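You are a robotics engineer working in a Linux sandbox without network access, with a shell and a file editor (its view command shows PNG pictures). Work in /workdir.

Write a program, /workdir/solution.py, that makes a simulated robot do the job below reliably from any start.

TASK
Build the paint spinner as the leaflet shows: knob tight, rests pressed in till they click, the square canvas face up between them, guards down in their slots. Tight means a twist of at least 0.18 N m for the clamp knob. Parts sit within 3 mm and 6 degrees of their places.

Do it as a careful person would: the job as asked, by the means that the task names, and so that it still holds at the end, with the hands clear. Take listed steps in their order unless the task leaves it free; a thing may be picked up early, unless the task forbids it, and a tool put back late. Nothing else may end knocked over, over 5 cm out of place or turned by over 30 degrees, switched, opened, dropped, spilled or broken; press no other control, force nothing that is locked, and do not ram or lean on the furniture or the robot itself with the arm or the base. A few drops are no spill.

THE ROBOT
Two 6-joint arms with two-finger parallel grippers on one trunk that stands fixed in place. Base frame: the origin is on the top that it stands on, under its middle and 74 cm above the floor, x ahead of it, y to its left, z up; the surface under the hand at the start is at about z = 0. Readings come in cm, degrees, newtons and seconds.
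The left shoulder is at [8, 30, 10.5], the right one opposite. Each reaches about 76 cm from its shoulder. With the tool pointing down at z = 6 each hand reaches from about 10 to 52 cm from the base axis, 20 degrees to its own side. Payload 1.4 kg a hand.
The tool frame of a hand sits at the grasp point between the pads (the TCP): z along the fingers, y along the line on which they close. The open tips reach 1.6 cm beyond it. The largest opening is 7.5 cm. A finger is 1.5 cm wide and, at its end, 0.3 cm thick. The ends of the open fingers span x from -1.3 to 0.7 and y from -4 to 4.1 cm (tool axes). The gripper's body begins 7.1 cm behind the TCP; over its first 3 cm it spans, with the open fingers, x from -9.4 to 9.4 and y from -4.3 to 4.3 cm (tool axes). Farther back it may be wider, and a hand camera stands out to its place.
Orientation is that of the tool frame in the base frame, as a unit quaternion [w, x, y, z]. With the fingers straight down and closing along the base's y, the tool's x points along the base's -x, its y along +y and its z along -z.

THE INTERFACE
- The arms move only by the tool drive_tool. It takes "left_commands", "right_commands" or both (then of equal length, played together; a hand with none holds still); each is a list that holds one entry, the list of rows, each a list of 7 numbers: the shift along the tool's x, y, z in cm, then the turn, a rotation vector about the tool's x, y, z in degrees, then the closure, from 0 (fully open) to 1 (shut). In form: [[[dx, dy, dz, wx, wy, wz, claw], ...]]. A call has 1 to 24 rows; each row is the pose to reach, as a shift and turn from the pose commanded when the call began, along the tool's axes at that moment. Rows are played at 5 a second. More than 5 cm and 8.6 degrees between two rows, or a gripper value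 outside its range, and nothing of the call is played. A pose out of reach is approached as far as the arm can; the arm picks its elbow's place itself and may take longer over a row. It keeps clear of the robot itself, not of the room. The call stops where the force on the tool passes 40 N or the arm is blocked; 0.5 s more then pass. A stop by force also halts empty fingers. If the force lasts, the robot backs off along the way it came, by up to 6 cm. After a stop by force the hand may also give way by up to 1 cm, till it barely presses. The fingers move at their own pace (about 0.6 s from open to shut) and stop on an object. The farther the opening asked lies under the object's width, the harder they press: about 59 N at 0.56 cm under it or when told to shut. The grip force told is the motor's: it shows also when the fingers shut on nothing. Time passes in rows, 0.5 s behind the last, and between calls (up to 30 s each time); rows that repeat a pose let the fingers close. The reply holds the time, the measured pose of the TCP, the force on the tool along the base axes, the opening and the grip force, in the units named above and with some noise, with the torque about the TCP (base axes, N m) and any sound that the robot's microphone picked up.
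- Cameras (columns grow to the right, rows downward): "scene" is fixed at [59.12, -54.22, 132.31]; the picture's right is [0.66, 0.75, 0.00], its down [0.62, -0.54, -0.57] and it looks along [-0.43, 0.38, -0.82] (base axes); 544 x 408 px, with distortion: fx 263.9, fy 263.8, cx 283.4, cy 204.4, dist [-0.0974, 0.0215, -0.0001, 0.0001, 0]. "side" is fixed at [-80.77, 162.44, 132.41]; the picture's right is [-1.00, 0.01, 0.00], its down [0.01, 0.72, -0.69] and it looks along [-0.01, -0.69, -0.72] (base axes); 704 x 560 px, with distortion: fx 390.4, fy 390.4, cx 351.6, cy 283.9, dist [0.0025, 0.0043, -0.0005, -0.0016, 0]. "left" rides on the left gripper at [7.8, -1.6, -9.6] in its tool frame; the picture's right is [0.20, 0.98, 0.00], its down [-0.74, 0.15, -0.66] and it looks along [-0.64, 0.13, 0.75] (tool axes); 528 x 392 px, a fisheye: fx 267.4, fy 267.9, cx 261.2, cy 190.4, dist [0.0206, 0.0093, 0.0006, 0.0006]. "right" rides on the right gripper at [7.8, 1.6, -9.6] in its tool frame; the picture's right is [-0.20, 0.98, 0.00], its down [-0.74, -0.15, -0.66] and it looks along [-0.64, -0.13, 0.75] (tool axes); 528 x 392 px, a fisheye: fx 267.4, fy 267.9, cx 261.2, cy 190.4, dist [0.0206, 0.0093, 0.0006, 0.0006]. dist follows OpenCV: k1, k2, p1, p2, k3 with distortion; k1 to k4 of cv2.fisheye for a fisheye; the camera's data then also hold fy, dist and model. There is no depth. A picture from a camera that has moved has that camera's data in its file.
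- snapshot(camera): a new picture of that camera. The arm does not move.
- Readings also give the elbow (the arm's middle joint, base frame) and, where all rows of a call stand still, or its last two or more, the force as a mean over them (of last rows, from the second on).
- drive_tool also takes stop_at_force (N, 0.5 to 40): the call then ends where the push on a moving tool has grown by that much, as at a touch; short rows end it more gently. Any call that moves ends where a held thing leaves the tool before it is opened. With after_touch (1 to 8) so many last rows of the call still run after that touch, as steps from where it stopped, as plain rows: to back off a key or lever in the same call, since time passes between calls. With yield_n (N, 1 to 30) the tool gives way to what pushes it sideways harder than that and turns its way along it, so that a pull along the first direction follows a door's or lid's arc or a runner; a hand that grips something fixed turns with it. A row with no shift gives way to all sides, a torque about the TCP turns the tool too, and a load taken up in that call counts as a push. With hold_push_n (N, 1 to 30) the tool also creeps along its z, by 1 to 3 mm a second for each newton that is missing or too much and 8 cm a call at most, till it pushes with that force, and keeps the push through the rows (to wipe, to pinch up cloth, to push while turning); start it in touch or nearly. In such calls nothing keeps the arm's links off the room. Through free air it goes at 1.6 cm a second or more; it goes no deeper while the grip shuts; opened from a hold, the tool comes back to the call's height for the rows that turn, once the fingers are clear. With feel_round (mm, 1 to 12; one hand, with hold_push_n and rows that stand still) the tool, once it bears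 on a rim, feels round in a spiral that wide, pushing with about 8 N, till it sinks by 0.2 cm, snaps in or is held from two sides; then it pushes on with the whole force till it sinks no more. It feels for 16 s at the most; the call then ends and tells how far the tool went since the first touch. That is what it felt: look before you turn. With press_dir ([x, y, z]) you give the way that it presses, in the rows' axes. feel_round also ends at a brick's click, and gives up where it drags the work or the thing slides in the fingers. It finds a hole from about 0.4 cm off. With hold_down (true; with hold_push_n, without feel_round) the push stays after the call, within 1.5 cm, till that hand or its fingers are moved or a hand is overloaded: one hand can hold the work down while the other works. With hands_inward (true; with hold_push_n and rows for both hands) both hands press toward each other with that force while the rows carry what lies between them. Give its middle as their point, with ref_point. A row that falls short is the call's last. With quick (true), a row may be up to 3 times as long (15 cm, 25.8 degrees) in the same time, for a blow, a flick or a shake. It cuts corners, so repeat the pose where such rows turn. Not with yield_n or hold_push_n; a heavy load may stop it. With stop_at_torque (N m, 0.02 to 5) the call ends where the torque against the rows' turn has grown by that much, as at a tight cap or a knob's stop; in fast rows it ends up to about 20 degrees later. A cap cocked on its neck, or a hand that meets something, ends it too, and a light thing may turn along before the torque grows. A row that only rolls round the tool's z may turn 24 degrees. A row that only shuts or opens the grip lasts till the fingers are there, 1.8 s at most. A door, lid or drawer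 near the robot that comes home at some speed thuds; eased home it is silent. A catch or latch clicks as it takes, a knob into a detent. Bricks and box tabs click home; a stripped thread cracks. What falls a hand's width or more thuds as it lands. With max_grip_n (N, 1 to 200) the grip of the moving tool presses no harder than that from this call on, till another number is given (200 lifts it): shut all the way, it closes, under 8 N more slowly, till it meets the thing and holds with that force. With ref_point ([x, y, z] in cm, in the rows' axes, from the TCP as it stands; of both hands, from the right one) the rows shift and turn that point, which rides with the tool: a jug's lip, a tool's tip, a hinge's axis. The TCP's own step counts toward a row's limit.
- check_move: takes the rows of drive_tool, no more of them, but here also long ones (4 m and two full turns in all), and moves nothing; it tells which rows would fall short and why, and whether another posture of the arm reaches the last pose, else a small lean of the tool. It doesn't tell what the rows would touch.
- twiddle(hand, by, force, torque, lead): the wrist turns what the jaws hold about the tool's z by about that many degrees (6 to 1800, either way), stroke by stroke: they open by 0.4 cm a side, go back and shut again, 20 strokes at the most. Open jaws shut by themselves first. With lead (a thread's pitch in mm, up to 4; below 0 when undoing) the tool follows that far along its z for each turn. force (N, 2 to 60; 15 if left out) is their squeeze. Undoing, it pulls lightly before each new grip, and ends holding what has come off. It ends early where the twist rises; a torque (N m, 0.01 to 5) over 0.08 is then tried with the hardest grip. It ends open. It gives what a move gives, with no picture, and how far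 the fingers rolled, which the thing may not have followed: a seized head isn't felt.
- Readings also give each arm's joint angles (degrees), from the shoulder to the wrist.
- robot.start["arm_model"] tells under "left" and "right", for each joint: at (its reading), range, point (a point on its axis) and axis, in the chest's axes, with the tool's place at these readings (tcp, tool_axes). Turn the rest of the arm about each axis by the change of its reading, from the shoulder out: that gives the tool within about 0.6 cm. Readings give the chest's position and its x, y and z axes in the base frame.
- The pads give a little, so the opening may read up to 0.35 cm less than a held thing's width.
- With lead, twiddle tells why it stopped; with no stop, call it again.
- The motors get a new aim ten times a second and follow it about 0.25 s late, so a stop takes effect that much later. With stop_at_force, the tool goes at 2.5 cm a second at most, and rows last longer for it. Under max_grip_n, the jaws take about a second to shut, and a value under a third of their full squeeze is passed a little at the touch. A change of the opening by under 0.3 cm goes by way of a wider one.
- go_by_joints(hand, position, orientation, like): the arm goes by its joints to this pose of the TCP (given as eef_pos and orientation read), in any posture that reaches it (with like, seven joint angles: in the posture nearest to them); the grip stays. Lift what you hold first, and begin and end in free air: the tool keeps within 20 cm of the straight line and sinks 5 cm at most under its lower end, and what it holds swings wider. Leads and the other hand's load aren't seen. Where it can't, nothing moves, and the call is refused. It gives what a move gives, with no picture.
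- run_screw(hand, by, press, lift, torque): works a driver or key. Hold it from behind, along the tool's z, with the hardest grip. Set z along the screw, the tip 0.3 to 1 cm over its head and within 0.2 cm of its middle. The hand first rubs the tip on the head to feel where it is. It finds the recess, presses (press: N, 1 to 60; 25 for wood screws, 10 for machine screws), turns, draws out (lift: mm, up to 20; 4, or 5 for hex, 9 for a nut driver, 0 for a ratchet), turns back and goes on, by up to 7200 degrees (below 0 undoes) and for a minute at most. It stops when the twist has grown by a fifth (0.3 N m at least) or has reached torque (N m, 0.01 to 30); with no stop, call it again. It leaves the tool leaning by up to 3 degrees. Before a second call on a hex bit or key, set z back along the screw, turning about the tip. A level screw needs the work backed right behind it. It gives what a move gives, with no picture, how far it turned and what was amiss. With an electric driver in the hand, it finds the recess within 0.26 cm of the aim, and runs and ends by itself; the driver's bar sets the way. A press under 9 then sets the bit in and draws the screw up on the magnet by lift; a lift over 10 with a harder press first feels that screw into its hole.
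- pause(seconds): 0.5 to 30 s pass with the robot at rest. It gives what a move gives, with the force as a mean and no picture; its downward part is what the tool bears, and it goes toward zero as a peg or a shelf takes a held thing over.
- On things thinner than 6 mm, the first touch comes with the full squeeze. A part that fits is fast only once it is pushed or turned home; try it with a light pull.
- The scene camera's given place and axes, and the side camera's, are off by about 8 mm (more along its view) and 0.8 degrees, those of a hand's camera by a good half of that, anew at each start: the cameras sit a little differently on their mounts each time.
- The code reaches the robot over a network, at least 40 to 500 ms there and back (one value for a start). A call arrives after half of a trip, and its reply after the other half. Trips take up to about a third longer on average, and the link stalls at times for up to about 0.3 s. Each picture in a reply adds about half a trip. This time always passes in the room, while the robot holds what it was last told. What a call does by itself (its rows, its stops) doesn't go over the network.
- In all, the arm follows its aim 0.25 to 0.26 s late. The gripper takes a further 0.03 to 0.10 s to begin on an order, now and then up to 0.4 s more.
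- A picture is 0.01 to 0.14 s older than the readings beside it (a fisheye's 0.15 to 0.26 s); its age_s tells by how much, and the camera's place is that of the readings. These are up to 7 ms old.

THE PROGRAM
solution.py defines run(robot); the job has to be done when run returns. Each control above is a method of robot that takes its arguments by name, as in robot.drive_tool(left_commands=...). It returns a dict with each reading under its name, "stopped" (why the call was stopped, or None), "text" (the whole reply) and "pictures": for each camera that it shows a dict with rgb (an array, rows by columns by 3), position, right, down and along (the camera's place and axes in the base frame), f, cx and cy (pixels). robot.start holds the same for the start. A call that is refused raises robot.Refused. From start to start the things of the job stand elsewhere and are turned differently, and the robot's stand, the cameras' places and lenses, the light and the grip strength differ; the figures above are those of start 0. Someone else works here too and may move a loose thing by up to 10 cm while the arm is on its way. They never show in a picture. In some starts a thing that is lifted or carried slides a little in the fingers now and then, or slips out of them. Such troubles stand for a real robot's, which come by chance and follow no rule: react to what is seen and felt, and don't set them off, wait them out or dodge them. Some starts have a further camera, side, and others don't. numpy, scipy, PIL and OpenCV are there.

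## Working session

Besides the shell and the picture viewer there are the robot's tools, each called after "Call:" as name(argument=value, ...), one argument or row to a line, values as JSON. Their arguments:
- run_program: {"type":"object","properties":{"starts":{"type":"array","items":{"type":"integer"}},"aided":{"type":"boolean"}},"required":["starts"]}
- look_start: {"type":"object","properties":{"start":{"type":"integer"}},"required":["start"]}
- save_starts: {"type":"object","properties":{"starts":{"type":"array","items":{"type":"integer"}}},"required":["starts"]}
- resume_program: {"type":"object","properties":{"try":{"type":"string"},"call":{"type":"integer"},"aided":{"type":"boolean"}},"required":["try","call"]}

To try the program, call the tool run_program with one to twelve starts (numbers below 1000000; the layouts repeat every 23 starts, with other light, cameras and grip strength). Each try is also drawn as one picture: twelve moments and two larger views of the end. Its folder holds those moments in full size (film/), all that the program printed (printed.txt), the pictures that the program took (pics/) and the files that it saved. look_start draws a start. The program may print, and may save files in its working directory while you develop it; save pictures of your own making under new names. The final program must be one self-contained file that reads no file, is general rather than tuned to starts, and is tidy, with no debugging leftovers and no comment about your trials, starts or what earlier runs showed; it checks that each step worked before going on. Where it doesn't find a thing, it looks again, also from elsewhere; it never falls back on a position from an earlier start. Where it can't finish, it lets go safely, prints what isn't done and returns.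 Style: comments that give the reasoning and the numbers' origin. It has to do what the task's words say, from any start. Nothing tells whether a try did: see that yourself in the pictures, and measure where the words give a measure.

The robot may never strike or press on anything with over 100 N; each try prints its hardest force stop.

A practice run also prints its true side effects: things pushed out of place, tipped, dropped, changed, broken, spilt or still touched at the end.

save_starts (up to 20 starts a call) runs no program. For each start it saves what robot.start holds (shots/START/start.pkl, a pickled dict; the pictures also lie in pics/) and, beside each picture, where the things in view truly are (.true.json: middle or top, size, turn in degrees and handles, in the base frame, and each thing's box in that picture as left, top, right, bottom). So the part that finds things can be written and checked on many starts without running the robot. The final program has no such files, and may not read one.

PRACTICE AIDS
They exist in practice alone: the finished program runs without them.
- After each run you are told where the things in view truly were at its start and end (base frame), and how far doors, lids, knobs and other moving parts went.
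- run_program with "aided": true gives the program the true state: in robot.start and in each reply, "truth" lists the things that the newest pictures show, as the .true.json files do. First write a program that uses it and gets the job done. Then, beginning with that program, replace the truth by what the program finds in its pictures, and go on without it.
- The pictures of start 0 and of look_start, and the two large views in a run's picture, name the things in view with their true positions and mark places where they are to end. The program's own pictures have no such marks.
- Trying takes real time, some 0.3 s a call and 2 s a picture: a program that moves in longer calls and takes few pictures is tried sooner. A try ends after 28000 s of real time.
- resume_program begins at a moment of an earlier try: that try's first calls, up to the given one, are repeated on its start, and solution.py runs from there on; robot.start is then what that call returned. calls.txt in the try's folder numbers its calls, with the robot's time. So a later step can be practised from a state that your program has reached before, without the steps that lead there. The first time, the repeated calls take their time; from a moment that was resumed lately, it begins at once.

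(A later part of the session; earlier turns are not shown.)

```bash
cd /workdir && cat dev/src/10_geom.py dev/src/20_arm.py
```

```text
"""Builds the paint spinner: bearing, spacer, bearing, hub, black arm, orange arm,
knob, four rests, canvas, four guards.

Lengths are in cm, angles in degrees and forces in newtons, in the robot's base frame.
"""
import functools
import itertools

import cv2
import numpy as np
from scipy import ndimage
from scipy.optimize import least_squares
from scipy.spatial.distance import cdist
from scipy.spatial.transform import Rotation

UP = np.array([0.0, 0.0, 1.0])


class Trouble(Exception):
    """A step did not work; the text says what was seen or felt."""


# ---------------------------------------------------------------- geometry
# A pose is a 4 x 4 matrix. All helpers take stacks of them as well.

def turn(axis, angle):
    """The pose that turns about coordinate axis 0, 1 or 2."""
    a = np.radians(angle)
    pose = np.zeros(np.shape(a) + (4, 4)) + np.eye(4)
    i, j = (axis + 1) % 3, (axis + 2) % 3
    pose[..., i, i] = pose[..., j, j] = np.cos(a)
    pose[..., j, i] = np.sin(a)
    pose[..., i, j] = -np.sin(a)
    return pose


def shift(vector):
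    pose = np.zeros(np.shape(vector)[:-1] + (4, 4)) + np.eye(4)
    pose[..., :3, 3] = vector
    return pose


def twist(six):
    """The pose made of a shift and a rotation vector."""
    pose = shift(six[:3])
    pose[:3, :3] = cv2.Rodrigues(np.radians(six[3:]))[0]
    return pose


def untwist(pose):
    return np.r_[pose[:3, 3], Rotation.from_matrix(pose[:3, :3]).as_rotvec(degrees=True)]


def inverse(pose):
    return np.linalg.inv(pose)


def place(pose, points):
    """Points given in the frame of a pose, in the frame around it."""
    if np.ndim(points) == 1:
        return pose[..., :3, :3] @ np.asarray(points, float) + pose[..., :3, 3]
    return points @ np.swapaxes(pose[..., :3, :3], -1, -2) + pose[..., None, :3, 3]


def norm(vectors):
    return np.linalg.norm(vectors, axis=-1)


def unit(vectors):
    return vectors / (norm(vectors)[..., None] + 1e-12)


def wrap(angle, period=360):
    return (angle + period / 2) % period - period / 2


def heading(vector):
    return np.degrees(np.arctan2(vector[..., 1], vector[..., 0]))


def tilt(pose):
    """How far the z axis of a pose is from straight up."""
    return np.degrees(np.arccos(np.clip(pose[..., 2, 2], -1, 1)))


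def upright(point, yaw=0.0):
    return shift(point) @ turn(2, yaw)


def between(a, b, share):
    return a @ twist(share * untwist(inverse(a) @ b))


def grid(*axes):
    """All combinations of the values given, one in each row."""
    return np.stack(np.meshgrid(*axes, indexing="ij"), -1).reshape(-1, len(axes)).astype(float)


def hand_down(yaw, lean=0.0, toward=0.0):
    """The tool pointing down, its camera facing `yaw`, then leant to point `toward`."""
    return turn(2, toward) @ turn(1, -lean) @ turn(2, yaw - toward) @ turn(1, 180)


def solve(residuals, start, rounds=6):
    """Gauss-Newton steps; returns the solution and its information matrix."""
    x = np.array(start, float)
    for _ in range(rounds):
        r = residuals(x)
        jac = np.array([residuals(x + 1e-4 * e) - r for e in np.eye(len(x))]).T / 1e-4
        step = np.linalg.lstsq(jac, -r, rcond=None)[0]
        x += step
        if np.abs(step).max() < 2e-3:
            break
    return x, jac.T @ jac


class Solid:
    """A box or an upright cylinder about the origin of a pose, to be kept clear of."""

    def __init__(self, pose, half, is_round=False):
        self.pose, self.half, self.is_round = pose, np.array(half, float), is_round
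        self.inward = inverse(pose)

    @classmethod
    def spanning(cls, low, high, frame=np.eye(4)):
        low, high = np.array(low, float), np.array(high, float)
        return cls(frame @ shift((low + high) / 2), np.abs(high - low) / 2)

    def distance(self, points):
        p = place(self.inward, points)
        if self.is_round:
            d = np.stack([np.hypot(p[..., 0], p[..., 1]), np.abs(p[..., 2])], -1) - self.half[1:]
        else:
            d = np.abs(p) - self.half
        return norm(np.maximum(d, 0)) + np.minimum(d.max(-1), 0)

    def hides(self, eye, points):
        a = place(self.inward, eye)
        d = place(self.inward, points) - a + 1e-9
        near, far = (-self.half - a) / d, (self.half - a) / d
        enter, leave = np.minimum(near, far).max(-1), np.maximum(near, far).min(-1)
        return (enter < leave) & (enter < 1) & (leave > 0)


# -------------------------------------------------------------- kinematics
# The links are those of robot.start["arm_model"], with its idle third joint left out
# and the left arm's mirrored joints counted in the sense of the right arm's.

SIDE = {"left": 1, "right": -1}
LINKS = np.array([[6, 0, 10.5], [2, 0, 0], [0, 0, 26.404], [24.5, 0, 6], [0, 0, -7.4], [0, 0, 0]])
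SHOULDER_Y = 30.0
TCP = np.array([4.4, 0, 16.63])
Q_MIN = np.array([-148, -88, 2, -88, -88, -118.0])
Q_MAX = np.array([148, 118, 175, 88, 88, 118.0])


def chain(hand, q, link_errors=0.0):
    """The frames of the six joints and, last, that of the tool."""
    links = LINKS + link_errors
    turns = (turn(2, q[..., 0]), turn(1, q[..., 1]), turn(1, q[..., 2] - 90), turn(1, q[..., 3] - 90),
             turn(0, -q[..., 4]), turn(1, 180) @ turn(2, q[..., 5]))
    frames = [shift([0, SHOULDER_Y * SIDE[hand], 0])]
    for link, joint in zip(links, turns):
        frames.append(frames[-1] @ shift(link) @ joint)
    return frames[1:] + [frames[-1] @ shift(TCP)]


def joints_of(hand, pose):
    """The elbow-up joint angles that read as this tool pose; NaN out of reach."""
    wrist = place(pose, -TCP) - LINKS[0] - [0, SHOULDER_Y * SIDE[hand], 0]
    swing = heading(wrist)
    local = turn(2, -swing) @ pose
    sideways = np.degrees(np.arcsin(np.clip(-local[..., 1, 2], -1, 1)))
    pitch = np.arctan2(-local[..., 0, 2], -local[..., 2, 2])
    rolled = turn(1, 180) @ turn(0, sideways) @ turn(1, -np.degrees(pitch)) @ local
    out = norm(wrist[..., :2]) - LINKS[1, 0] - LINKS[4, 2] * np.sin(pitch)
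    high = wrist[..., 2] - LINKS[4, 2] * np.cos(pitch)
    upper, fore = norm(LINKS[2]), norm(LINKS[3])
    c = (out ** 2 + high ** 2 - upper ** 2 - fore ** 2) / (2 * upper * fore)
    bend = np.arccos(np.where(np.abs(c) <= 1, c, np.nan))
    shoulder = np.degrees(np.arctan2(out, high) - np.arctan2(fore * np.sin(bend), upper + fore * c))
    elbow = np.degrees(bend + np.arctan2(LINKS[3, 2], LINKS[3, 0]))
    return np.stack([swing, shoulder, elbow, np.degrees(pitch) + 180 - shoulder - elbow, sideways,
                     heading(rolled[..., :3, 0])], -1)


def room_in_joints(q):
    """Degrees left to the nearest joint stop; negative out of reach."""
    return np.nan_to_num(np.minimum(q - Q_MIN, Q_MAX - q).min(-1), nan=-99)


@functools.lru_cache(maxsize=None)
def hand_balls(hand, opening):
    """The hand as balls (x, y, z, radius) in the tool frame: the two wedge-shaped fingers
    (their outline is FINGER_EDGES), the gripper's body, the camera and the wrist motors."""
    balls = []
    for z in (1.42, 0.7, -0.2, -1.2, -2.4, -3.6, -4.9, -6.2):
        r = np.interp(z, [-7, -4.9, -1.2, 1.4], [1.3, 1.2, 0.4, 0.18])
        back = np.interp(z, [-7, 1.4], [-8.2, -0.75])
        for x in np.linspace(back + r, 0.58 - r, int((0.58 - back) / (0.7 + r)) + 1):
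            balls += [(x, s * (opening / 2 + r), z, r) for s in (-1, 1)]
    balls += [(x, y, -8.6, 1.6) for x, y in grid([-8, -5.6, -3.2, -0.8], [-2.8, 0, 2.8])]
    y = -1.6 * SIDE[hand]
    balls += [(7.9, y, -9.7, 2.3), (4.6, y / 2, -12.3, 1.5), (1.5, 0, -14, 1.5)]
    balls += [(-4.4, 0, -12, 3.4), (-4.4, 0, -16.6, 4.4)]
    return np.array(balls)


# ------------------------------------------------------------------ an arm

# What is wrong with an arm's readings, as one vector: six joint offsets, a shift of each
# link (the first moves the whole arm) and the shift and turn of the camera on its mount.
# The spreads follow the task's figures: 2 to 6 degrees at the hand, 4 mm at the camera.
OFFSETS, LINK_ERRORS, MOUNT_ERROR = slice(0, 6), slice(6, 24), slice(24, 30)
ERROR_SPREAD = np.r_[0.4, 0.4, 0.6, 3, 2.5, 3, 0.9, 0.9, 0.25, [0.12] * 15, 0.45, 0.3, 0.45, [0.3] * 3]
# How far each joint trails its command by friction, in the direction that it last went.
FRICTION = np.array([0.1, 0.18, 0.15, 0.42, 0.45, 0.45])
FULL_OPEN = 7.5


def camera_mount(hand):
    """The hand camera in the tool frame, as the task gives it (right, down, along)."""
    s = SIDE[hand]
    pose = shift([7.82, -1.62 * s, -9.6])
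    axes = [[0.2029 * s, -0.7388, -0.6427], [0.9792, 0.153 * s, 0.1332 * s], [0, -0.6564, 0.7544]]
    pose[:3, :3] = Rotation.from_matrix(axes).as_matrix()
    return pose


class Arm:
    """Moves one arm by true poses: its readings are corrected by `errors`."""

    def __init__(self, robot, hand, solids):
        self.robot, self.hand, self.solids = robot, hand, solids
        self.other, self.coarse = None, [None]
        self.errors = np.zeros(len(ERROR_SPREAD))
        self.colour_cast = np.zeros(2)
        self.foot = LINKS[0] * [1, 0, 0] + [0, SHOULDER_Y * SIDE[hand], 0]
        self.load = np.zeros((0, 4))
        self.opening = FULL_OPEN
        self.take_readings(robot.start)
        self.read_mount = inverse(chain(hand, self.q)[-1]) @ pose_of_picture(robot.start["pictures"][hand])
        self.command = self.aim = self.q
        self.last_way = np.zeros(6)
        self.droop = np.zeros(6)

    # Readings and model

    def take_readings(self, reply):
        self.reply = reply
        a, s = reply[self.hand + "_joint angles"], -SIDE[self.hand]
        rough = np.array([s * a[0], a[1], a[3], a[4], s * (a[5] - 90), s * a[6]])
        # The angles come rounded to 0.1 degree; the finer position makes up for that.
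        tip = np.array(reply[self.hand + "_eef_pos"])
        self.q = solve(lambda q: np.r_[(q - rough) / 0.03, (chain(self.hand, q)[-1][:3, 3] - tip) / 0.01],
                       rough, 1)[0]
        self.width = reply[self.hand + "_grip_width"]
        self.force = np.array(reply.get(self.hand + "_mean force", reply[self.hand + "_wrist_force"]))

    def frames(self, q, errors=None):
        e = self.errors if errors is None else errors
        return chain(self.hand, q + e[OFFSETS], e[LINK_ERRORS].reshape(6, 3))

    def tool(self, q=None):
        return self.frames(self.q if q is None else q)[-1]

    def mount(self, errors=None):
        return camera_mount(self.hand) @ twist((self.errors if errors is None else errors)[MOUNT_ERROR])

    def joints_for(self, pose):
        """The readings at which the tool truly has this pose."""
        back = shift(-self.errors[LINK_ERRORS][:3])
        wanted = joints_of(self.hand, back @ pose)
        q = wanted - self.errors[OFFSETS]
        return q + wanted - joints_of(self.hand, back @ self.tool(q))

    def jacobian(self, q, point=(0, 0, 0)):
        """How a point of the tool moves, in cm for a degree of each joint."""
        here = place(self.tool(q), np.array(point))
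        return (place(self.tool(q + 0.01 * np.eye(6)), np.array(point)) - here).T / 0.01

    # Keeping clear

    def balls(self, q, opening=None, load=None):
        """Centres and radii of balls that cover upper arm and forearm (12), then hand and load."""
        f = self.frames(q)
        held = np.vstack([hand_balls(self.hand, max(self.width, self.opening) if opening is None else opening),
                          self.load if load is None else load])
        upper = np.outer(np.linspace(0.2, 1, 5), LINKS[2])
        fore = np.c_[np.linspace(0, 24.5, 7), np.zeros(7), np.full(7, 6.0)]
        centres = np.concatenate([place(f[1], upper), place(f[2], fore), place(f[6], held[:, :3])], -2)
        return centres, np.r_[4, 3.6, 3.6, 4.2, 5.5, 5.2, 4.6, 3.6, 3.4, 3.4, 3.8, 4.6, held[:, 3]]

    def clearance(self, q, opening=None, load=None, ignore=()):
        """The least distance to the room, the parts, the other arm and the arm's own foot."""
        centres, radii = self.balls(np.nan_to_num(q), opening, load)
        hand = centres[..., 11:, :]
        gaps = np.full(centres.shape[:-1], 20.0)
        own = np.minimum(Solid(shift(self.foot + 4 * UP), [3.8, 3.8, 4], True).distance(hand),
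                         Solid(shift(self.foot + 11 * UP), [6, 6, 4.5], True).distance(hand))
        for i in range(4):
            own = np.minimum(own, norm(hand - centres[..., i, None, :]) - radii[i] - 0.5)
        gaps[..., 11:] = own
        gaps = (gaps - radii).min(-1)
        middle = centres[..., 12:, :].reshape(-1, 3).mean(0)
        extent = (norm(centres - middle) + radii)[centres[..., 2] - radii < 20].max(initial=0)
        for name, solid in self.solids.items():
            is_near = solid.half.max() > 15 or solid.distance(middle) < extent + 5
            if is_near and not name.startswith(tuple(ignore)):
                gaps = np.minimum(gaps, (solid.distance(centres) - radii).min(-1))
        if "other arm" not in ignore:
            gaps = np.minimum(gaps, self.other.gap_to(centres, radii))
        # With the wrist over the shoulder's axis, the robot may swing the whole arm round.
        wrist = place(turn(2, -q[..., 0]), self.frames(q)[5][..., None, :3, 3] - self.foot)
        return np.where((room_in_joints(q) > 0.7) & (wrist[..., 0, 0] > 10), gaps, -99)

    def gap_to(self, centres, radii):
        """The distance from this arm, taken as fewer and larger balls, to the other arm's balls."""
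        if self.coarse[0] is not self.q:
            own, sizes = self.balls(self.q)
            kept = []
            for i in np.argsort(-sizes):
                if np.all(norm(own[i] - own[kept]) + sizes[i] > np.maximum(sizes[kept], 1.0) + 0.5):
                    kept.append(i)
            self.coarse = self.q, own[kept], np.maximum(sizes[kept], 1.0) + 0.5
        _, own, sizes = self.coarse
        gaps = cdist(centres.reshape(-1, 3), own) - sizes
        return (gaps.min(1).reshape(centres.shape[:-1]) - radii).min(-1)

    def hides(self, eye, points):
        """Whether this arm is in the way between the other hand's camera and each point."""
        centres, radii = self.balls(self.q, self.width, np.zeros((0, 4)))
        if norm(centres - eye).min() < 3:
            return np.zeros(len(points), bool)
        rays, offsets = unit(points - eye), centres - eye
        along = np.clip(rays @ offsets.T, 0, norm(points - eye)[:, None] - 0.3)
        return (norm(offsets - along[..., None] * rays[:, None]) < radii + 0.3).any(1)

    def find_way(self, goal, margin=2.5):
        """Corners of a free way in joint space, from two trees grown toward each other.
        Close to either end the way may be as near to things as that end is."""
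        ends = np.array([self.aim, goal])
        end_gaps, end_tips = self.clearance(ends) - 0.15, self.tool(ends)[:, :3, 3]
        end_gaps[0] = self.clearance(np.clip(self.aim, Q_MIN + 1, Q_MAX - 1)) - 0.4

        def free(a, b):
            q = np.clip(np.linspace(a, b, int(np.abs(b - a).max() / 2.5) + 3), Q_MIN + 1, Q_MAX - 1)
            away = norm(self.tool(q)[:, None, :3, 3] - end_tips)
            return np.all(self.clearance(q) >= np.minimum(margin, (end_gaps + 0.2 * away).min(1)))

        rng = np.random.default_rng(0)
        trees = [[[ends[0]]], [[ends[1]]]]
        way = list(ends) if free(*ends) else None
        for attempt in range(400):
            if way:
                break
            via = ends[0] + rng.uniform(-0.1, 1.1) * (ends[1] - ends[0])
            via += rng.normal([0, -8, -4, -10, 0, 0], np.array([5, 8, 8, 12, 10, 15]) * (1 + attempt / 50))
            via = np.clip(via, Q_MIN + 3, Q_MAX - 3)
            found = []
            for tree in trees:
                nearest = min(tree, key=lambda branch: norm(branch[-1] - via))
                for branch in [tree[0]] + [nearest] * (nearest is not tree[0]):
                    if free(branch[-1], via):
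                        tree.append(branch + [via])
                        found.append(branch)
                        break
            if len(found) == 2:
                way = found[0] + [via] + found[1][::-1]
        if not way:
            raise Trouble(f"no free way for the {self.hand} arm")
        return way

    # Moving

    def send(self, commands, openings=None, **options):
        """Plays joint commands as rows. Returns why it was stopped, or None."""
        openings = np.broadcast_to(self.opening if openings is None else openings, len(commands))
        # Twenty rows of 8 degrees stay under the half turn that a rotation vector can hold.
        for first in range(0, len(commands), 20):
            part = np.clip(commands[first:first + 20], Q_MIN + 0.1, Q_MAX - 0.1)
            poses = inverse(chain(self.hand, self.command)[-1]) @ chain(self.hand, part)[-1]
            claws = np.clip(1 - openings[first:first + 20] / FULL_OPEN, 0, 1)
            rows = [[*untwist(pose).tolist(), float(claw)] for pose, claw in zip(poses, claws)]
            self.take_readings(self.robot.drive_tool(**{self.hand + "_commands": [rows]}, **options))
            self.command, self.opening = part[-1], float(openings[first + len(part) - 1])
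            if self.reply["stopped"]:
                self.forget_command()
                return self.reply["stopped"]
        return None

    def forget_command(self):
        """After a stop the robot takes the measured pose as the commanded one."""
        self.command = self.aim = self.q
        self.last_way = np.zeros(6)
        self.droop = np.zeros(6)

    def follow(self, path, rest=0, openings=None, **options):
        """Goes through joint angles, leading each joint by its friction so that it keeps up."""
        commands = []
        for q in path:
            self.last_way = np.clip(self.last_way + (q - self.aim) / 0.08, -1, 1)
            self.aim = q
            commands.append(q + self.droop + FRICTION * self.last_way)
        return self.send(np.array(commands + commands[-1:] * rest), openings, **options)

    def paced(self, path, step):
        """Rows along a finely sampled path, at most `step` cm or 7 degrees each, eased at both ends."""
        poses = chain(self.hand, path)[-1]
        moves = inverse(poses[:-1]) @ poses[1:]
        angles = np.degrees(Rotation.from_matrix(moves[:, :3, :3]).magnitude())
        rows = np.max([norm(moves[:, :3, 3]) / step, angles / min(6.8, 4 * step),
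                       np.abs(np.diff(path, axis=0)).max(1) / 10], 0)
        done = np.r_[0, np.cumsum(rows + 1e-9)]
        pace = np.r_[0.35, 0.7, np.ones(max(0, int(np.ceil(done[-1] - 2)))), 0.65, 0.3]
        at = np.cumsum(pace) / pace.sum() * done[-1]
        return np.stack([np.interp(at, done, joint) for joint in path.T], -1)

    def travel(self, goal, opening=None, rest=0, way=None):
        """Goes to joint angles by a free way; slower with a load, so that it keeps its seat."""
        way = way or self.find_way(goal)
        path = np.vstack([np.linspace(a, b, 30) for a, b in zip(way, way[1:])])
        stopped = self.follow(self.paced(path, 2.8 if len(self.load) else 4.0), rest, opening)
        if stopped:
            raise Trouble(stopped)

    def straight(self, pose, step=1.0, rest=0, opening=None, **options):
        """Takes the tool to a pose along a line. Returns why it was stopped, or None."""
        start = self.tool(self.aim)
        path = self.joints_for(np.array([between(start, pose, s) for s in np.linspace(0, 1, 13)]))
        if room_in_joints(path).min() < -3:
            raise Trouble(f"a straight move leaves the {self.hand} arm's reach")
        return self.follow(self.paced(path, step), rest, opening, **options)

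    def settle(self, pose, point=(0, 0, 0), within=0.06, rounds=4):
        """Brings a point of the tool over where it would be at `pose`, going by the readings.
        The three big joints stick and jump on small steps, so the wrist does the last 4 mm."""
        point = np.array(point, float)
        for _ in range(rounds):
            miss = place(pose, point) - place(self.tool(), point)
            if norm(miss[:2]) < within and abs(miss[2]) < 0.3:
                break
            jac, step = self.jacobian(self.q, point), np.zeros(6)
            if norm(miss[:2]) > 0.4 or abs(miss[2]) > 0.3:
                step[:3] = np.linalg.solve(jac[:, :3], miss)
            else:
                use = jac[:2, 3:5]
                step[3:5] = np.linalg.solve(use.T @ use + 0.004 * np.eye(2), use.T @ miss[:2])
                step[np.abs(step) * norm(jac[:2].T) < 0.03] = 0
            self.accept_position()
            self.follow(np.linspace(self.q, self.q + step, 4)[1:], 2)
        self.accept_position()

    def accept_position(self):
        """In free air, puts what the arm is off its aim down to droop, which later moves make up for."""
        self.droop = np.clip(self.droop + self.aim - self.q, -4, 4)
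        self.aim = self.q

    def grip(self, opening, force=200):
        self.send(np.array([self.command] * 2), opening, max_grip_n=force)
        return self.width

    def look(self):
        """A picture from this hand. It is 0.2 s old, about the age of the last readings, so its
        joint angles are taken as the mean of those and the ones that come with it."""
        picture = self.robot.snapshot(camera=self.hand)["pictures"][self.hand]
        q = joints_of(self.hand, pose_of_picture(picture) @ inverse(self.read_mount))
        return self.view_of(picture, (q + self.q) / 2 if np.abs(q - self.q).max() < 0.5 else q)

    def view_of(self, picture, q):
        return View(picture, self, q)
```

```bash
cd /workdir && cat dev/src/30_view.py
```

```text
# ---------------------------------------------------------------- pictures

def pose_of_picture(picture):
    pose = shift(picture["position"])
    axes = np.array([picture["right"], picture["down"], picture["along"]]).T
    pose[:3, :3] = Rotation.from_matrix(axes).as_matrix()
    return pose


def sample(image, pixels):
    """Image values at a rows-by-columns array of fractional pixels."""
    p = pixels.astype(np.float32)
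    return cv2.remap(image, p[..., 0], p[..., 1], cv2.INTER_LINEAR, borderMode=cv2.BORDER_CONSTANT)


class View:
    """A fisheye picture from a hand, and the true pose of the camera that took it."""

    def __init__(self, picture, arm, q):
        self.rgb, self.arm, self.q, self.width = picture["rgb"], arm, q, arm.width
        self.focal = np.array([picture["f"], picture["fy"]])
        self.centre = np.array([picture["cx"], picture["cy"]])
        self.lens = np.r_[np.array(picture["dist"])[::-1], 1]
        self.smooth = cv2.GaussianBlur(self.rgb.astype(np.uint16) * 64, (0, 0), 0.6)
        self.update_pose()

    def update_pose(self):
        self.pose = self.arm.tool(self.q) @ self.arm.mount()
        self.clear = self.clear_of_hand(self.width)
        # How far (cm) the camera may be from that pose: what the calibration leaves.
        self.doubt = 0.15

    @property
    def eye(self):
        return self.pose[:3, 3]

    def pixels(self, points, pose=None):
        p = place(inverse(self.pose if pose is None else pose), points)
        r = np.hypot(p[..., 0], p[..., 1]) + 1e-9
        angle = np.arctan2(r, p[..., 2])
        return p[..., :2] * (angle * np.polyval(self.lens, angle ** 2) / r)[..., None] * self.focal + self.centre

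    def rays(self, pixels):
        m = (np.asarray(pixels, float) - self.centre) / self.focal
        angle = bent = norm(m) + 1e-9
        for _ in range(5):
            angle = bent / np.polyval(self.lens, angle ** 2)
        local = np.concatenate([m * (np.sin(angle) / bent)[..., None], np.cos(angle)[..., None]], -1)
        return local @ self.pose[:3, :3].T

    def at_height(self, pixels, z):
        rays = self.rays(pixels)
        return self.eye + rays * ((z - self.eye[2]) / np.minimum(rays[..., 2], -0.02))[..., None]

    def clear_of_hand(self, opening):
        """1 where the picture shows neither its black corners nor the hand itself."""
        clear = np.zeros(self.rgb.shape[:2], np.uint8)
        cv2.circle(clear, tuple(int(c) for c in self.centre), int(1.1 * self.focal[0]), 1, -1)
        mount, y = self.arm.mount(), opening / 2
        # Cross-sections of a finger: z, x of its back edge, thickness.
        cuts = [(1.6, -0.75, 0.33), (-1.25, -3.1, 0.8), (-5.2, -6.5, 2.6), (-7.3, -7, 2.6)]
        shapes = [np.array([(x, s * (y + t), z) for z, back, thick in pair
                            for x, t in ((0.58, 0), (0.58, thick), (back, 0), (back, 0.3))])
                  for s in (-1, 1) for pair in zip(cuts, cuts[1:])]
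        shapes.append(grid([0.6, -3], np.linspace(-5, 5, 9), [-6.3, -12]))
        for corners in shapes:
            hull = cv2.convexHull(np.round(self.pixels(corners, mount)).astype(np.int32))
            cv2.fillConvexPoly(clear, hull, 0)
        return cv2.erode(clear, np.ones((5, 5), np.uint8), borderValue=0)

    def shows(self, points, pose=None):
        p = np.round(self.pixels(points, pose)).astype(int)
        rows, columns = self.clear.shape
        return self.clear[np.clip(p[..., 1], 0, rows - 1), np.clip(p[..., 0], 0, columns - 1)] > 0

    def likeness(self, tint, colours):
        logs = np.log(colours + 8)
        r, b = (logs[..., k] - logs[..., 1] - cast for k, cast in zip((0, 2), self.arm.colour_cast))
        return TINTS[tint](r, b, colours[..., 1])

    def plan(self, image, frame, half, scale):
        """`image` laid out on the x-y plane of `frame`, `scale` px to the cm, rows along x."""
        axis = np.arange(-half, half, 1 / scale)
        coarse = np.linspace(axis[0], axis[-1], 41)
        pixels = self.pixels(place(frame, grid(coarse, coarse, [0]))).reshape(41, 41, 2).astype(np.float32)
        index = grid(*[np.linspace(0, 40, len(axis))] * 2).T.reshape(2, len(axis), -1)
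        pixels = np.stack([ndimage.map_coordinates(pixels[..., k], index, order=1) for k in (0, 1)], -1)
        return sample(image, pixels), sample(self.clear, pixels) > 0


# ------------------------------------------------------------- calibration

# The straight edges of the right hand's fingers that its camera sees in outline, triangulated
# from pictures at several openings: two ends (tool frame, fingers shut), which finger, and on
# which side (in y) the air is. The left hand is the mirror image.
FINGER_EDGES = [
    ((0.57, -0.38, 1.00), (0.60, -0.75, -1.25), -1, -1), ((0.60, -0.75, -1.25), (0.57, -2.34, -4.97), -1, -1),
    ((0.57, -2.34, -4.97), (0.40, -2.51, -7.15), -1, -1), ((0.51, 0.40, 1.06), (0.54, 0.79, -1.21), 1, 1),
    ((0.54, 0.79, -1.21), (0.55, 2.58, -5.50), 1, 1), ((0.55, 2.58, -5.50), (0.49, 2.58, -6.45), 1, 1),
    ((0.51, -0.06, 1.60), (-0.71, 0.02, 1.34), -1, 1), ((-0.71, 0.02, 1.34), (-5.34, -0.25, -3.86), -1, 1),
    ((0.51, 0.06, 1.60), (-0.71, -0.02, 1.34), 1, -1), ((-0.71, -0.02, 1.34), (-5.34, 0.25, -3.86), 1, -1)]

# The spinner base in its own frame (origin on the bench under the pin), measured from pictures.
TRAY_Z, SEAT_Z, PIN_TOP = 1.4, 2.6, 5.6
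BASE_HALF, POST_INNER, POST_TOP, SLOT_AT = 12.8, 10.1, 7.5, 11.8
# The paint marks printed on its tray, as the leaflet also shows them: x, y and area.
MARKS = np.array([
    (10.89, -3.55, 0.59), (8.64, 2.00, 1.09), (8.76, -1.44, 0.10), (8.15, -4.30, 0.10), (5.71, 7.04, 1.16),
    (6.42, -5.40, 0.42), (6.53, -2.88, 0.12), (4.56, 0.26, 0.42), (3.87, -1.00, 0.13), (3.04, 5.40, 0.11),
    (3.03, -5.77, 0.12), (2.76, -10.28, 0.41), (0.17, 6.39, 1.05), (-0.82, -5.90, 2.39), (-2.77, 5.01, 0.25),
    (-2.90, -7.02, 0.24), (-4.19, -11.38, 0.42), (-4.83, -9.67, 0.17), (-7.55, -5.13, 0.09),
    (-9.09, 4.50, 0.12), (-11.49, 7.23, 0.52)])
MARK_POINTS = np.c_[MARKS[:, :2], np.full(len(MARKS), TRAY_Z)]


def measure_fingers(view):
    """Where the camera sits relative to the open fingers, from their dark outline.
    Returns the mount's error and a matrix that weighs deviations from it, or None."""
    mirror = np.array([1, -SIDE[view.arm.hand], 1])
    points, along, air = [], [], []
    for a, b, finger, side in FINGER_EDGES:
        a, b = np.array(a), np.array(b)
        for share in np.linspace(0.15, 0.82, int(2 * norm(b - a)) + 2):
            points.append(mirror * (a + share * (b - a) + [0, finger * view.width / 2, 0]))
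            along.append(mirror * (b - a))
            air.append(side * mirror[1])
    points, air, nominal = np.array(points), np.array(air), camera_mount(view.arm.hand)
    tangents = unit(view.pixels(points + 0.01 * np.array(along), nominal) - view.pixels(points, nominal))
    normals = np.c_[tangents[:, 1], -tangents[:, 0]] * air[:, None]
    grey = view.rgb.astype(np.float32).mean(2)
    soft = cv2.GaussianBlur(np.log(grey + 10), (0, 0), 2)
    shifts = grid(*[np.arange(-1.5, 1.51, 0.15)] * 3)
    tried = view.pixels(points, nominal @ shift(shifts))
    contrast = np.minimum(sample(soft, tried + 3 * normals) - sample(soft, tried - 3 * normals), 0.6)
    error = np.r_[shifts[contrast.sum(1).argmax()], 0, 0, 0]
    for reach in (8, 5, 3, 2):
        at, steps = view.pixels(points, nominal @ twist(error)), np.arange(-reach, reach + 0.01, 0.2)
        profile = sample(grey, at[:, None] + steps[:, None] * normals[:, None])
        found = at + normals * steps[ndimage.gaussian_filter1d(profile, 4, order=1).argmax(1), None]

        def misses(e):
            return ((view.pixels(points, nominal @ twist(e)) - found) * normals).sum(1)

        fit = least_squares(lambda e: np.r_[misses(e), 0.3 * e / ERROR_SPREAD[MOUNT_ERROR]], error,
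                            loss="cauchy", f_scale=reach / 4)
        error = fit.x
    if np.mean(np.abs(misses(error)) < 0.8) < 0.75:
        return None
    # The outline itself is known to about 0.3 mm and 0.15 degree.
    spread = 0.25 * inverse(fit.jac.T @ fit.jac) + np.diag([0.03] * 3 + [0.15] * 3) ** 2
    return error, inverse(np.linalg.cholesky(spread))


def measure_colour_cast(views, base):
    """How far a camera's colours are off, from the bench's wood in front of and beside the base."""
    points = place(base, grid(np.arange(-32, 12), np.arange(-40, 40), [0]))
    colours = np.vstack([sample(view.rgb, view.pixels(points)[None])[0, view.shows(points)] for view in views])
    logs = np.log(colours[(colours.max(1) < 245) & (colours[:, 1] > 110)] + 8.0)
    offsets, cast = logs[:, [0, 2]] - logs[:, [1]] - WOOD, np.zeros(2)
    for radius in (0.3, 0.14, 0.1, 0.07):
        cast = np.median(offsets[norm(offsets - cast) < radius], 0)
    return cast


def find_spots(view, frame, half, scale):
    """Bright spots on a blue-grey ground about the origin of `frame`: places (base frame) and areas."""
    plan, shown = view.plan(view.rgb, frame, half, scale)
    ground = cv2.medianBlur(plan, int(2.1 * scale) * 2 + 1).astype(np.float32)
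    excess = cv2.GaussianBlur((plan - ground).max(2), (0, 0), 0.8)
    spoilt = ~shown | (plan.sum(2) < 0.6 * ground.sum(2)) | (ground[..., 2] < ground[..., 0])
    labels = ndimage.label(excess > 15)[0]
    spots = []
    for number, box in enumerate(ndimage.find_objects(labels), 1):
        box = tuple(slice(max(s.start - 4, 0), s.stop + 4) for s in box)
        inside = labels[box] == number
        peak = excess[box][inside].max()
        if peak < 25 or max(inside.shape) > 4 * scale or spoilt[box][ndimage.binary_dilation(inside, iterations=3)].any():
            continue
        weight = np.clip((excess[box] / peak - 0.3) / 0.4, 0, 1) * inside
        middle = (np.array(ndimage.center_of_mass(weight)) + [box[0].start, box[1].start]) / scale - half
        spots.append([*place(frame, np.r_[middle, 0]), weight.sum() / scale ** 2])
    spots = np.reshape(spots, (-1, 4))
    return spots[:, :3], spots[:, 3]


def guess_base(view):
    """The rough pose of the base, from any two spots that could be two of its larger marks."""
    ahead = view.at_height([view.centre[0], 90], TRAY_Z)
    spots, areas = find_spots(view, shift(ahead), 30, 9)
    best, best_score = None, 5.5
    for i, j in itertools.combinations(np.flatnonzero(MARKS[:, 2] > 0.55), 2):
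        span = MARK_POINTS[j] - MARK_POINTS[i]
        like = [np.flatnonzero(np.abs(np.log(areas / MARKS[k, 2])) < 0.6) for k in (i, j)]
        for a, b in itertools.product(*like):
            if abs(norm(spots[b] - spots[a]) / norm(span) - 1) < 0.12:
                pose = (upright((spots[a] + spots[b]) / 2, heading(spots[b] - spots[a]) - heading(span))
                        @ shift(-(MARK_POINTS[i] + MARK_POINTS[j]) / 2))
                gaps = norm(place(pose, MARK_POINTS)[:, None] - spots).min(1)
                score = np.exp(-(gaps / 0.6) ** 2).sum()
                if score > best_score:
                    best, best_score = pose, score
    return best


class Sighting:
    """The base as one picture shows it: its pose in the camera's frame, and how sure that is."""

    def __init__(self, view, seen, information, marks):
        self.view, self.seen, self.information, self.marks = view, seen, information, marks


def sight_base(view, base, slack=(0.2, 0.3), least=4):
    """Fits the marks to the spots in a picture. `slack` is how far (cm, degrees) the base may
    seem off `base`. Returns None unless at least `least` marks fit to a pixel."""
    seen, taken = inverse(view.pose) @ base, view.pose
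    prior, error = np.repeat(slack, 3), np.zeros(6)
    for gate in (0.8, 0.5, 0.3) if slack[0] > 0.5 else (0.55,):
        view.pose = base @ inverse(seen @ twist(error))
        spots, areas = find_spots(view, base @ shift(TRAY_Z * UP), 13, 13)
        pixels, view.pose = view.pixels(spots), taken
        if len(spots) < least:
            return None
        gaps = norm(place(base, MARK_POINTS)[:, None] - spots)
        nearest = gaps.argmin(1)
        # A mark that is partly hidden has the wrong area, and its middle would mislead.
        used = (gaps.min(1) < gate) & (np.abs(areas[nearest] - MARKS[:, 2]) < 0.13 + 0.17 * MARKS[:, 2])

        def misses(e):
            return view.pixels(MARK_POINTS[used], inverse(seen @ twist(e))) - pixels[nearest[used]]

        while True:
            if used.sum() < min(least, 6):
                return None
            error, information = solve(lambda e: np.r_[misses(e).ravel() / 0.25, e / prior], error)
            off = norm(misses(error))
            if off.max() < 0.8:
                break
            used[np.flatnonzero(used)[off.argmax()]] = False
    if used.sum() < least:
        return None
    return Sighting(view, seen @ twist(error), information - np.diag(0.99 / prior ** 2), used.sum())


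def calibrate(arm, fingers, sightings, base, base_is_known):
    """Sets the arm's errors so that all its sightings show the base in one place; returns that
    place. The first arm to be calibrated settles where the base is, and the second goes by it."""
    q = np.array([s.view.q for s in sightings])
    # Gear play and the age of a picture leave about 0.7 mm and 0.15 degree that no model explains.
    play = np.diag([0.07] * 3 + [0.15] * 3) ** 2
    weights = [inverse(np.linalg.cholesky(inverse(s.information) + play)) for s in sightings]

    def moved_base(x):
        return base @ upright([x[-3], x[-2], 0], x[-1])

    def residuals(x):
        errors = x[:-3]
        expected = inverse(arm.frames(q, errors)[-1] @ arm.mount(errors)) @ moved_base(x)
        misses = [w @ untwist(inverse(s.seen) @ e) for w, s, e in zip(weights, sightings, expected)]
        return np.concatenate(misses + [errors / ERROR_SPREAD, fingers[1] @ (errors[MOUNT_ERROR] - fingers[0]),
                                        x[-3:] / (0.001 if base_is_known else 20)])

    x = solve(residuals, np.r_[arm.errors, 0, 0, 0], 3)[0]
    arm.errors = x[:-3]
    return moved_base(x)
```

```bash
cd /workdir && cat dev/src/40_parts.py
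```

```text
# --------------------------------------------------------------- the parts

def ramp(value, low, high):
    return np.clip((value - low) / (high - low), 0, 1)


# How much a colour is like a part's, from r = ln(red / green), b = ln(blue / green) and the
# brightness. The limits lie between the part under glare and the wood of bench and board.
WOOD = np.array([0.14, -0.25])
TINTS = {
    "wood": lambda r, b, light: ramp(np.hypot(r - WOOD[0], 0.8 * (b - WOOD[1] + 0.03)), 0.14, 0.09),
    "red": lambda r, b, light: ramp(np.minimum(r + 2 * b, r - 2.5 * b), 0.02, 0.18),
    "orange": lambda r, b, light: ramp(np.minimum(r + 0.5 * b - 0.15, -b - 0.12), 0, 0.12),
    "yellow": lambda r, b, light: ramp(np.minimum(-b - r - 0.22, 4 * r), 0, 0.22),
    "blue": lambda r, b, light: ramp(np.minimum(b, 0.25 - r), 0.15, 0.28),
    "teal": lambda r, b, light: ramp(-r - 2 * np.abs(b + 0.05), 0.08, 0.25),
    "pale": lambda r, b, light: ramp(np.abs(b - r + 0.04), 0.22, 0.1) * ramp(light, 50, 90),
    "brown": lambda r, b, light: ramp(r, 0.19, 0.27) * ramp(np.abs(r + b + 0.1), 0.35, 0.25),
    "white": lambda r, b, light: ramp(b - r, -0.22, -0.08) * ramp(light, 110, 170),
    "black": lambda r, b, light: ramp(b - r, -0.28, -0.14) * ramp(b - r, 0.2, 0.08) * ramp(light, 160, 120)}


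def ring(radius, z, x=0.0):
    angles = np.linspace(0, 2 * np.pi, 28, endpoint=False)
    return np.c_[np.cos(angles), np.sin(angles), 0 * angles] * radius / np.cos(np.pi / 28) + [x, 0, z]


def lathe(*profile):
    return np.vstack([ring(radius, z) for radius, z in profile])


class Kind:
    """A kind of part. Its origin is the middle of its body's underside; `size` is that body's and
    `pins` are (radius, from, to) of what stands out along z. It is recognised by the outline of
    convex `pieces` of one tint, with `holes` as (rim, the way that it faces in z). It stands at
    one of the `levels`: mostly on the bench, or 1.2 cm higher on the board or on one of the arms."""

    def __init__(self, name, count, size, tint, pieces, holes=(), pins=(), turns=None, reversible=False,
                 levels=(0, 1.2)):
        self.name, self.count, self.size, self.tint = name, count, np.array(size), tint
        self.pieces, self.holes, self.pins = pieces, holes, pins
        self.turns, self.reversible, self.levels = turns, reversible, levels
        self.is_round = turns is None
        self.middle = self.size[2] / 2 * UP

    def outline(self, eye):
        """Points along the outline as seen from `eye` (all in the part's frame), the outline's
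        direction there, with the part on its right, and whether it is that of a hole."""
        along = unit(self.middle - eye)
        right = unit(np.cross(along, [0.01, 0.02, 1]))
        axes = np.array([right, np.cross(along, right), along])

        def flat(points):
            p = (points - eye) @ axes.T
            return (p[:, :2] / np.maximum(p[:, 2:], 0.5)).astype(np.float32)

        shapes = self.pieces + [rim for rim, way in self.holes if way * unit(eye - rim[0])[2] > 0.3]
        hulls = [shape[cv2.convexHull(flat(shape), returnPoints=False)[:, 0]] for shape in shapes]
        found = []
        for number, hull in enumerate(hulls):
            is_hole = number >= len(self.pieces)
            sides = np.roll(hull, -1, 0) - hull
            counts = np.maximum(np.ceil(norm(sides) / 0.5), 3 if len(hull) < 9 else 1).astype(int)
            side = np.repeat(np.arange(len(hull)), counts)
            share = (np.arange(len(side)) - (np.cumsum(counts) - counts)[side] + 0.5) / counts[side]
            points = hull[side] + share[:, None] * sides[side]
            keep = np.ones(len(points), bool)
            for other in [] if is_hole else hulls[:number] + hulls[number + 1:len(self.pieces)]:
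                corners = flat(other)
                edges, offsets = unit(np.roll(corners, -1, 0) - corners), flat(points)[:, None] - corners
                keep &= (edges[:, 0] * offsets[..., 1] - edges[:, 1] * offsets[..., 0]).min(1) < -0.002
            found.append(np.c_[points, unit(sides[side]) * (-1 if is_hole else 1), np.full(len(side), is_hole)][keep])
        found = np.vstack(found)
        return found[:, :3], found[:, 3:6], found[:, 6] > 0

    def balls(self):
        """The part as balls (x, y, z, radius), for keeping it clear while it is carried."""
        radius = np.clip(self.size.min() / 2, 0.2, 0.8)
        reach = self.size / 2 - radius
        centres = grid(*[np.linspace(-r, r, int(np.ceil(r / 1.3)) + 1) for r in reach])
        if self.is_round:
            centres[:, :2] = unit(centres[:, :2]) * reach[0]
        pins = [(0, 0, z, r) for r, low, high in self.pins for z in (low + r, high - r)]
        return np.array([(*(centre + self.middle), radius) for centre in centres] + pins)

    def resting(self, point, axis, level):
        """The pose of a round part over `point` that touches the ground at `level`, its axis as given."""
        slant = np.arccos(np.clip(axis[2], -1, 1))
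        height = level + self.size[0] / 2 * np.sin(slant) + self.middle[2] * abs(axis[2])
        return upright([*point[:2], height], heading(axis)) @ turn(1, np.degrees(slant)) @ shift(-self.middle)

    def turned_over(self, pose):
        return pose @ shift(2 * self.middle) @ turn(0, 180)


# Sizes as measured in close pictures from the hands.
HOLE_AT = 7.08
END_HOLES = [(ring(0.32, 1.2, x), 1) for x in (-HOLE_AT, HOLE_AT)]
ARM_ENDS = [grid([1.35 * s, 8.4 * s], [-1.3, 1.3], [0, 1.2]) for s in (-1, 1)]
BEARING = Kind("bearing", 2, (2.6, 2.6, 0.8), "red", [ring(1.105, 0.8)], [(ring(0.767, 0.8), 1)], reversible=True)
SPACER = Kind("spacer", 1, (1.75, 1.75, 1.4), "yellow", [lathe((0.87, 0), (0.87, 1.4))],
              [(ring(0.535, 1.4), 1)], reversible=True)
HUB = Kind("hub", 1, (4, 4, 3.6), "pale", [ring(2, 3.6), lathe((0.4, 3.6), (0.4, 6.1))], pins=[(0.4, 3.6, 6.2)])
BLACK_ARM = Kind("black arm", 1, (16.8, 2.6, 1.2), "black", ARM_ENDS + [grid([-1.35, 1.35], [-1.3, 1.3], [0, 0.6])],
                 END_HOLES + [(ring(0.44, 0.6), 1)], turns=2)
ORANGE_ARM = Kind("orange arm", 1, (16.8, 2.6, 1.2), "orange",
                  ARM_ENDS + [grid([-1.35, 1.35], [-1.3, 1.3], [0.6, 1.2])], END_HOLES + [(ring(0.44, 1.2), 1)], turns=2)
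KNOB = Kind("knob", 1, (3.15, 3.15, 1.9), "blue", [lathe((1.57, 0), (1.57, 1.68), (1.33, 1.9))], [(ring(0.45, 0), -1)])
REST = Kind("rest", 4, (2.8, 2.8, 1.6), "yellow", [lathe((1.4, 0), (1.4, 1.6)), lathe((0.5, 1.6), (0.5, 2.1), (0.27, 2.8))],
            pins=[(0.3, -0.9, 0), (0.5, 1.6, 2.8)])
CANVAS = Kind("canvas", 1, (12.7, 12.7, 1.8), "teal", [grid([-6.35, 6.35], [-6.35, 6.35], [0, 1.8])], turns=4,
              levels=[3.3])
GUARD = Kind("guard", 4, (21.6, 0.4, 13), "white", [grid([-10.3, 10.3], [-0.2, 0.2], [13])], turns=2, levels=[1])
BOARD = Kind("board", 1, (17.5, 17.5, 1.2), "brown", [grid([-8.73, 8.73], [-8.73, 8.73], [0, 1.2])], turns=4, levels=[0])
KINDS = [GUARD, CANVAS, BOARD, ORANGE_ARM, BLACK_ARM, HUB, REST, KNOB, BEARING, SPACER]


def trace(kind, pose, view, reach, screens=()):
    """Looks for the part's edges within `reach` pixels of where `pose` puts them. Returns the
    outline's points, their normals in the picture, how far out the edges lie, how well each one
    fits, and the share of the outline that shows."""
    eye = place(inverse(pose), view.eye)
    face = kind.turned_over(np.eye(4)) if kind.reversible and eye[2] < kind.middle[2] else np.eye(4)
    points, directions, is_hole = kind.outline(place(face, eye))
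    points, directions = place(face, points), directions @ face[:3, :3].T
    keep = view.shows(place(pose, points))
    for solid in screens:
        keep &= ~solid.hides(view.eye, place(pose, points))
    if keep.sum() < 8:
        return None
    points, directions, is_hole = points[keep], directions[keep], is_hole[keep, None]
    at = view.pixels(place(pose, points))
    tangents = unit(view.pixels(place(pose, points + 0.01 * directions)) - at)
    normals = np.c_[tangents[:, 1], -tangents[:, 0]]
    # Profiles across the outline in quarter pixels; a side's colour is taken 1.5 px off the edge.
    steps = np.arange(-int(4 * reach) - 6, int(4 * reach) + 7) / 4
    colours = sample(view.smooth, at[:, None] + steps[:, None] * normals[:, None]).astype(np.float32) / 64
    like, light = view.likeness(kind.tint, colours), colours.mean(2) + 20
    if kind is BEARING:
        # Its red seal lies between steel rings that may be dark or glaring, so only redness counts.
        colours = colours @ np.array([[1], [-1.7], [0.7]], np.float32) * 2
    slope = (4 * norm(ndimage.gaussian_filter1d(colours, 2.5, axis=1, order=1, mode="nearest"))
             / light.mean(1, keepdims=True))[:, 6:-6]
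    drop = np.clip(like[:, :-12] - like[:, 12:], 0, 1)
    darker = ramp(light[:, :-12] / light[:, 12:], 1.03, 1.3)
    expected = np.maximum(drop, np.where(is_hole, darker * (kind is not BEARING), 0.4 * like[:, :-12]))
    steps, rows = steps[6:-6], np.arange(len(points))
    best = (np.sqrt(slope) * (0.2 + expected) * (1 - 0.5 * (steps / reach) ** 2)).argmax(1)
    # The tint tells which edge it is, and the steepest slope nearby where exactly that lies.
    best = np.where(np.abs(steps - steps[best, None]) <= 1, slope, 0).argmax(1)
    merit = ramp(slope[rows, best], 0.01, 0.06) * (0.15 + 0.85 * ramp(expected[rows, best], 0, 0.6))
    return points, normals, steps[best], merit, keep.mean()


def fit_part(kind, pose, views, spread, reaches=(5, 3, 2), screens=()):
    """Moves a part's outline onto its edges in one or more pictures. `spread` says how far it may be
    from `pose`: cm along and degrees about its own axes. Returns the pose, and from 0 to 1 how well
    it fits. Of several cameras each may be off by its `doubt`, and blur may swell an outline."""
    start, slips = pose, np.zeros((len(views), 4))
    prior = np.r_[spread, np.ravel([[view.doubt if len(views) > 1 else 1e-3] * 3 + [0.3] for view in views])]
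    about = shift(kind.middle)
    for reach in (*reaches, 0):
        moved = np.r_[untwist(inverse(start @ about) @ pose @ about), slips.ravel()]
        information, gradient = np.diag(prior ** -2), moved / prior ** 2
        score, weight = 0.0, 1e-6
        for i, view in enumerate(views):
            seen = shift(slips[i, :3]) @ pose
            traced = trace(kind, seen, view, reach or 2.5, screens)
            if traced is None:
                continue
            points, normals, offsets, merit, shown = traced
            score += shown * np.mean(merit / (1 + (offsets / 1.2) ** 4))
            weight += shown
            moves = view.pixels(place(seen, points + 0.01 * np.eye(4, 3)[:, None]))
            pulls = ((moves[:3] - moves[3]) * normals).sum(2).T / 0.01
            jac = np.zeros((len(points), len(prior)))
            jac[:, :6] = np.c_[pulls, np.radians(np.cross(points - kind.middle, pulls))]
            jac[:, 6 + 4 * i:10 + 4 * i] = np.c_[pulls @ pose[:3, :3].T, np.ones(len(points))]
            misses, noise = offsets - slips[i, 3], 0.3 * max(reach, 1)
            trust = merit / (noise ** 2 + 0.36 * misses ** 2)
            information += jac.T @ (jac * trust[:, None])
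            gradient -= jac.T @ (misses * trust)
        if reach:
            step = -np.linalg.solve(information, gradient)
            pose = pose @ about @ twist(step[:6]) @ inverse(about)
            slips += step[6:].reshape(-1, 4)
    return pose, score / weight - 0.015 * np.sum((moved / prior)[6:] ** 2) / (4 * len(views) + 1)


PLAN_SCALE = 3


def plan_of(views, tint, xs, ys, z, screens=()):
    """How much the ground at height z has a tint, as the mean of the pictures that show it."""
    points = grid(xs, ys, [z])
    total, weights = np.zeros(len(points)), np.full(len(points), 5.0)
    for view in views:
        near = np.flatnonzero(norm(points - view.eye) < min(60, 2.2 * (view.eye[2] - z)))
        near = near[view.shows(points[near])]
        for solid in screens:
            near = near[~solid.hides(view.eye, points[near])]
        columns, rows = np.round(view.pixels(points[near])).astype(int).T
        weight = np.minimum(view.focal[0] / norm(points[near] - view.eye), 12) ** 2
        total[near] += weight * view.likeness(tint, view.smooth[rows, columns] / np.float32(64))
        weights[near] += weight
    return (total / weights).reshape(len(xs), -1).astype(np.float32), weights.reshape(len(xs), -1) > 6


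def likely_places(kind, views, low, high, count, screens=(), taken=()):
    """Upright poses outside the solids `taken` at which the pictures show a patch of the part's tint
    and size, best first."""
    xs, ys = (np.arange(a, b, 1 / PLAN_SCALE) for a, b in zip(low, high))
    half = np.abs(kind.pieces[0][:, :2]).max(0)
    span = np.arange(-int((norm(half) + 1.3) * PLAN_SCALE), int((norm(half) + 1.3) * PLAN_SCALE) + 1) / PLAN_SCALE
    options, responses = [], []
    for level in kind.levels:
        plan = plan_of(views, kind.tint, xs, ys, level + kind.pieces[0][:, 2].mean(), screens)[0]
        for yaw in [0] if kind.is_round else np.arange(0, 360 / kind.turns, 2 if kind is GUARD else 4):
            body = Solid(turn(2, yaw), [*half, 9], kind.is_round)
            gap = body.distance(grid(span, span, [0])).reshape(len(span), -1)
            inside, around = gap < 0.05, (gap > 0.5) & (gap < 1.3)
            stencil = inside / inside.sum() - around / around.sum()
            responses.append(cv2.filter2D(plan, -1, stencil, borderType=cv2.BORDER_REPLICATE))
            options.append((level, yaw))
    best, which = np.max(responses, 0), np.argmax(responses, 0)
    for solid in taken:
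        best[solid.distance(grid(xs, ys, [solid.pose[2, 3]])).reshape(best.shape) < 0.4] = 0
    poses = []
    while len(poses) < count and best.max() > 0.03:
        i, j = np.unravel_index(best.argmax(), best.shape)
        level, yaw = options[which[i, j]]
        poses.append(upright([xs[i], ys[j], level], yaw))
        best[Solid(poses[-1], [*half, 9]).distance(grid(xs, ys, [0])).reshape(best.shape) < 1.2] = 0
    return poses
```

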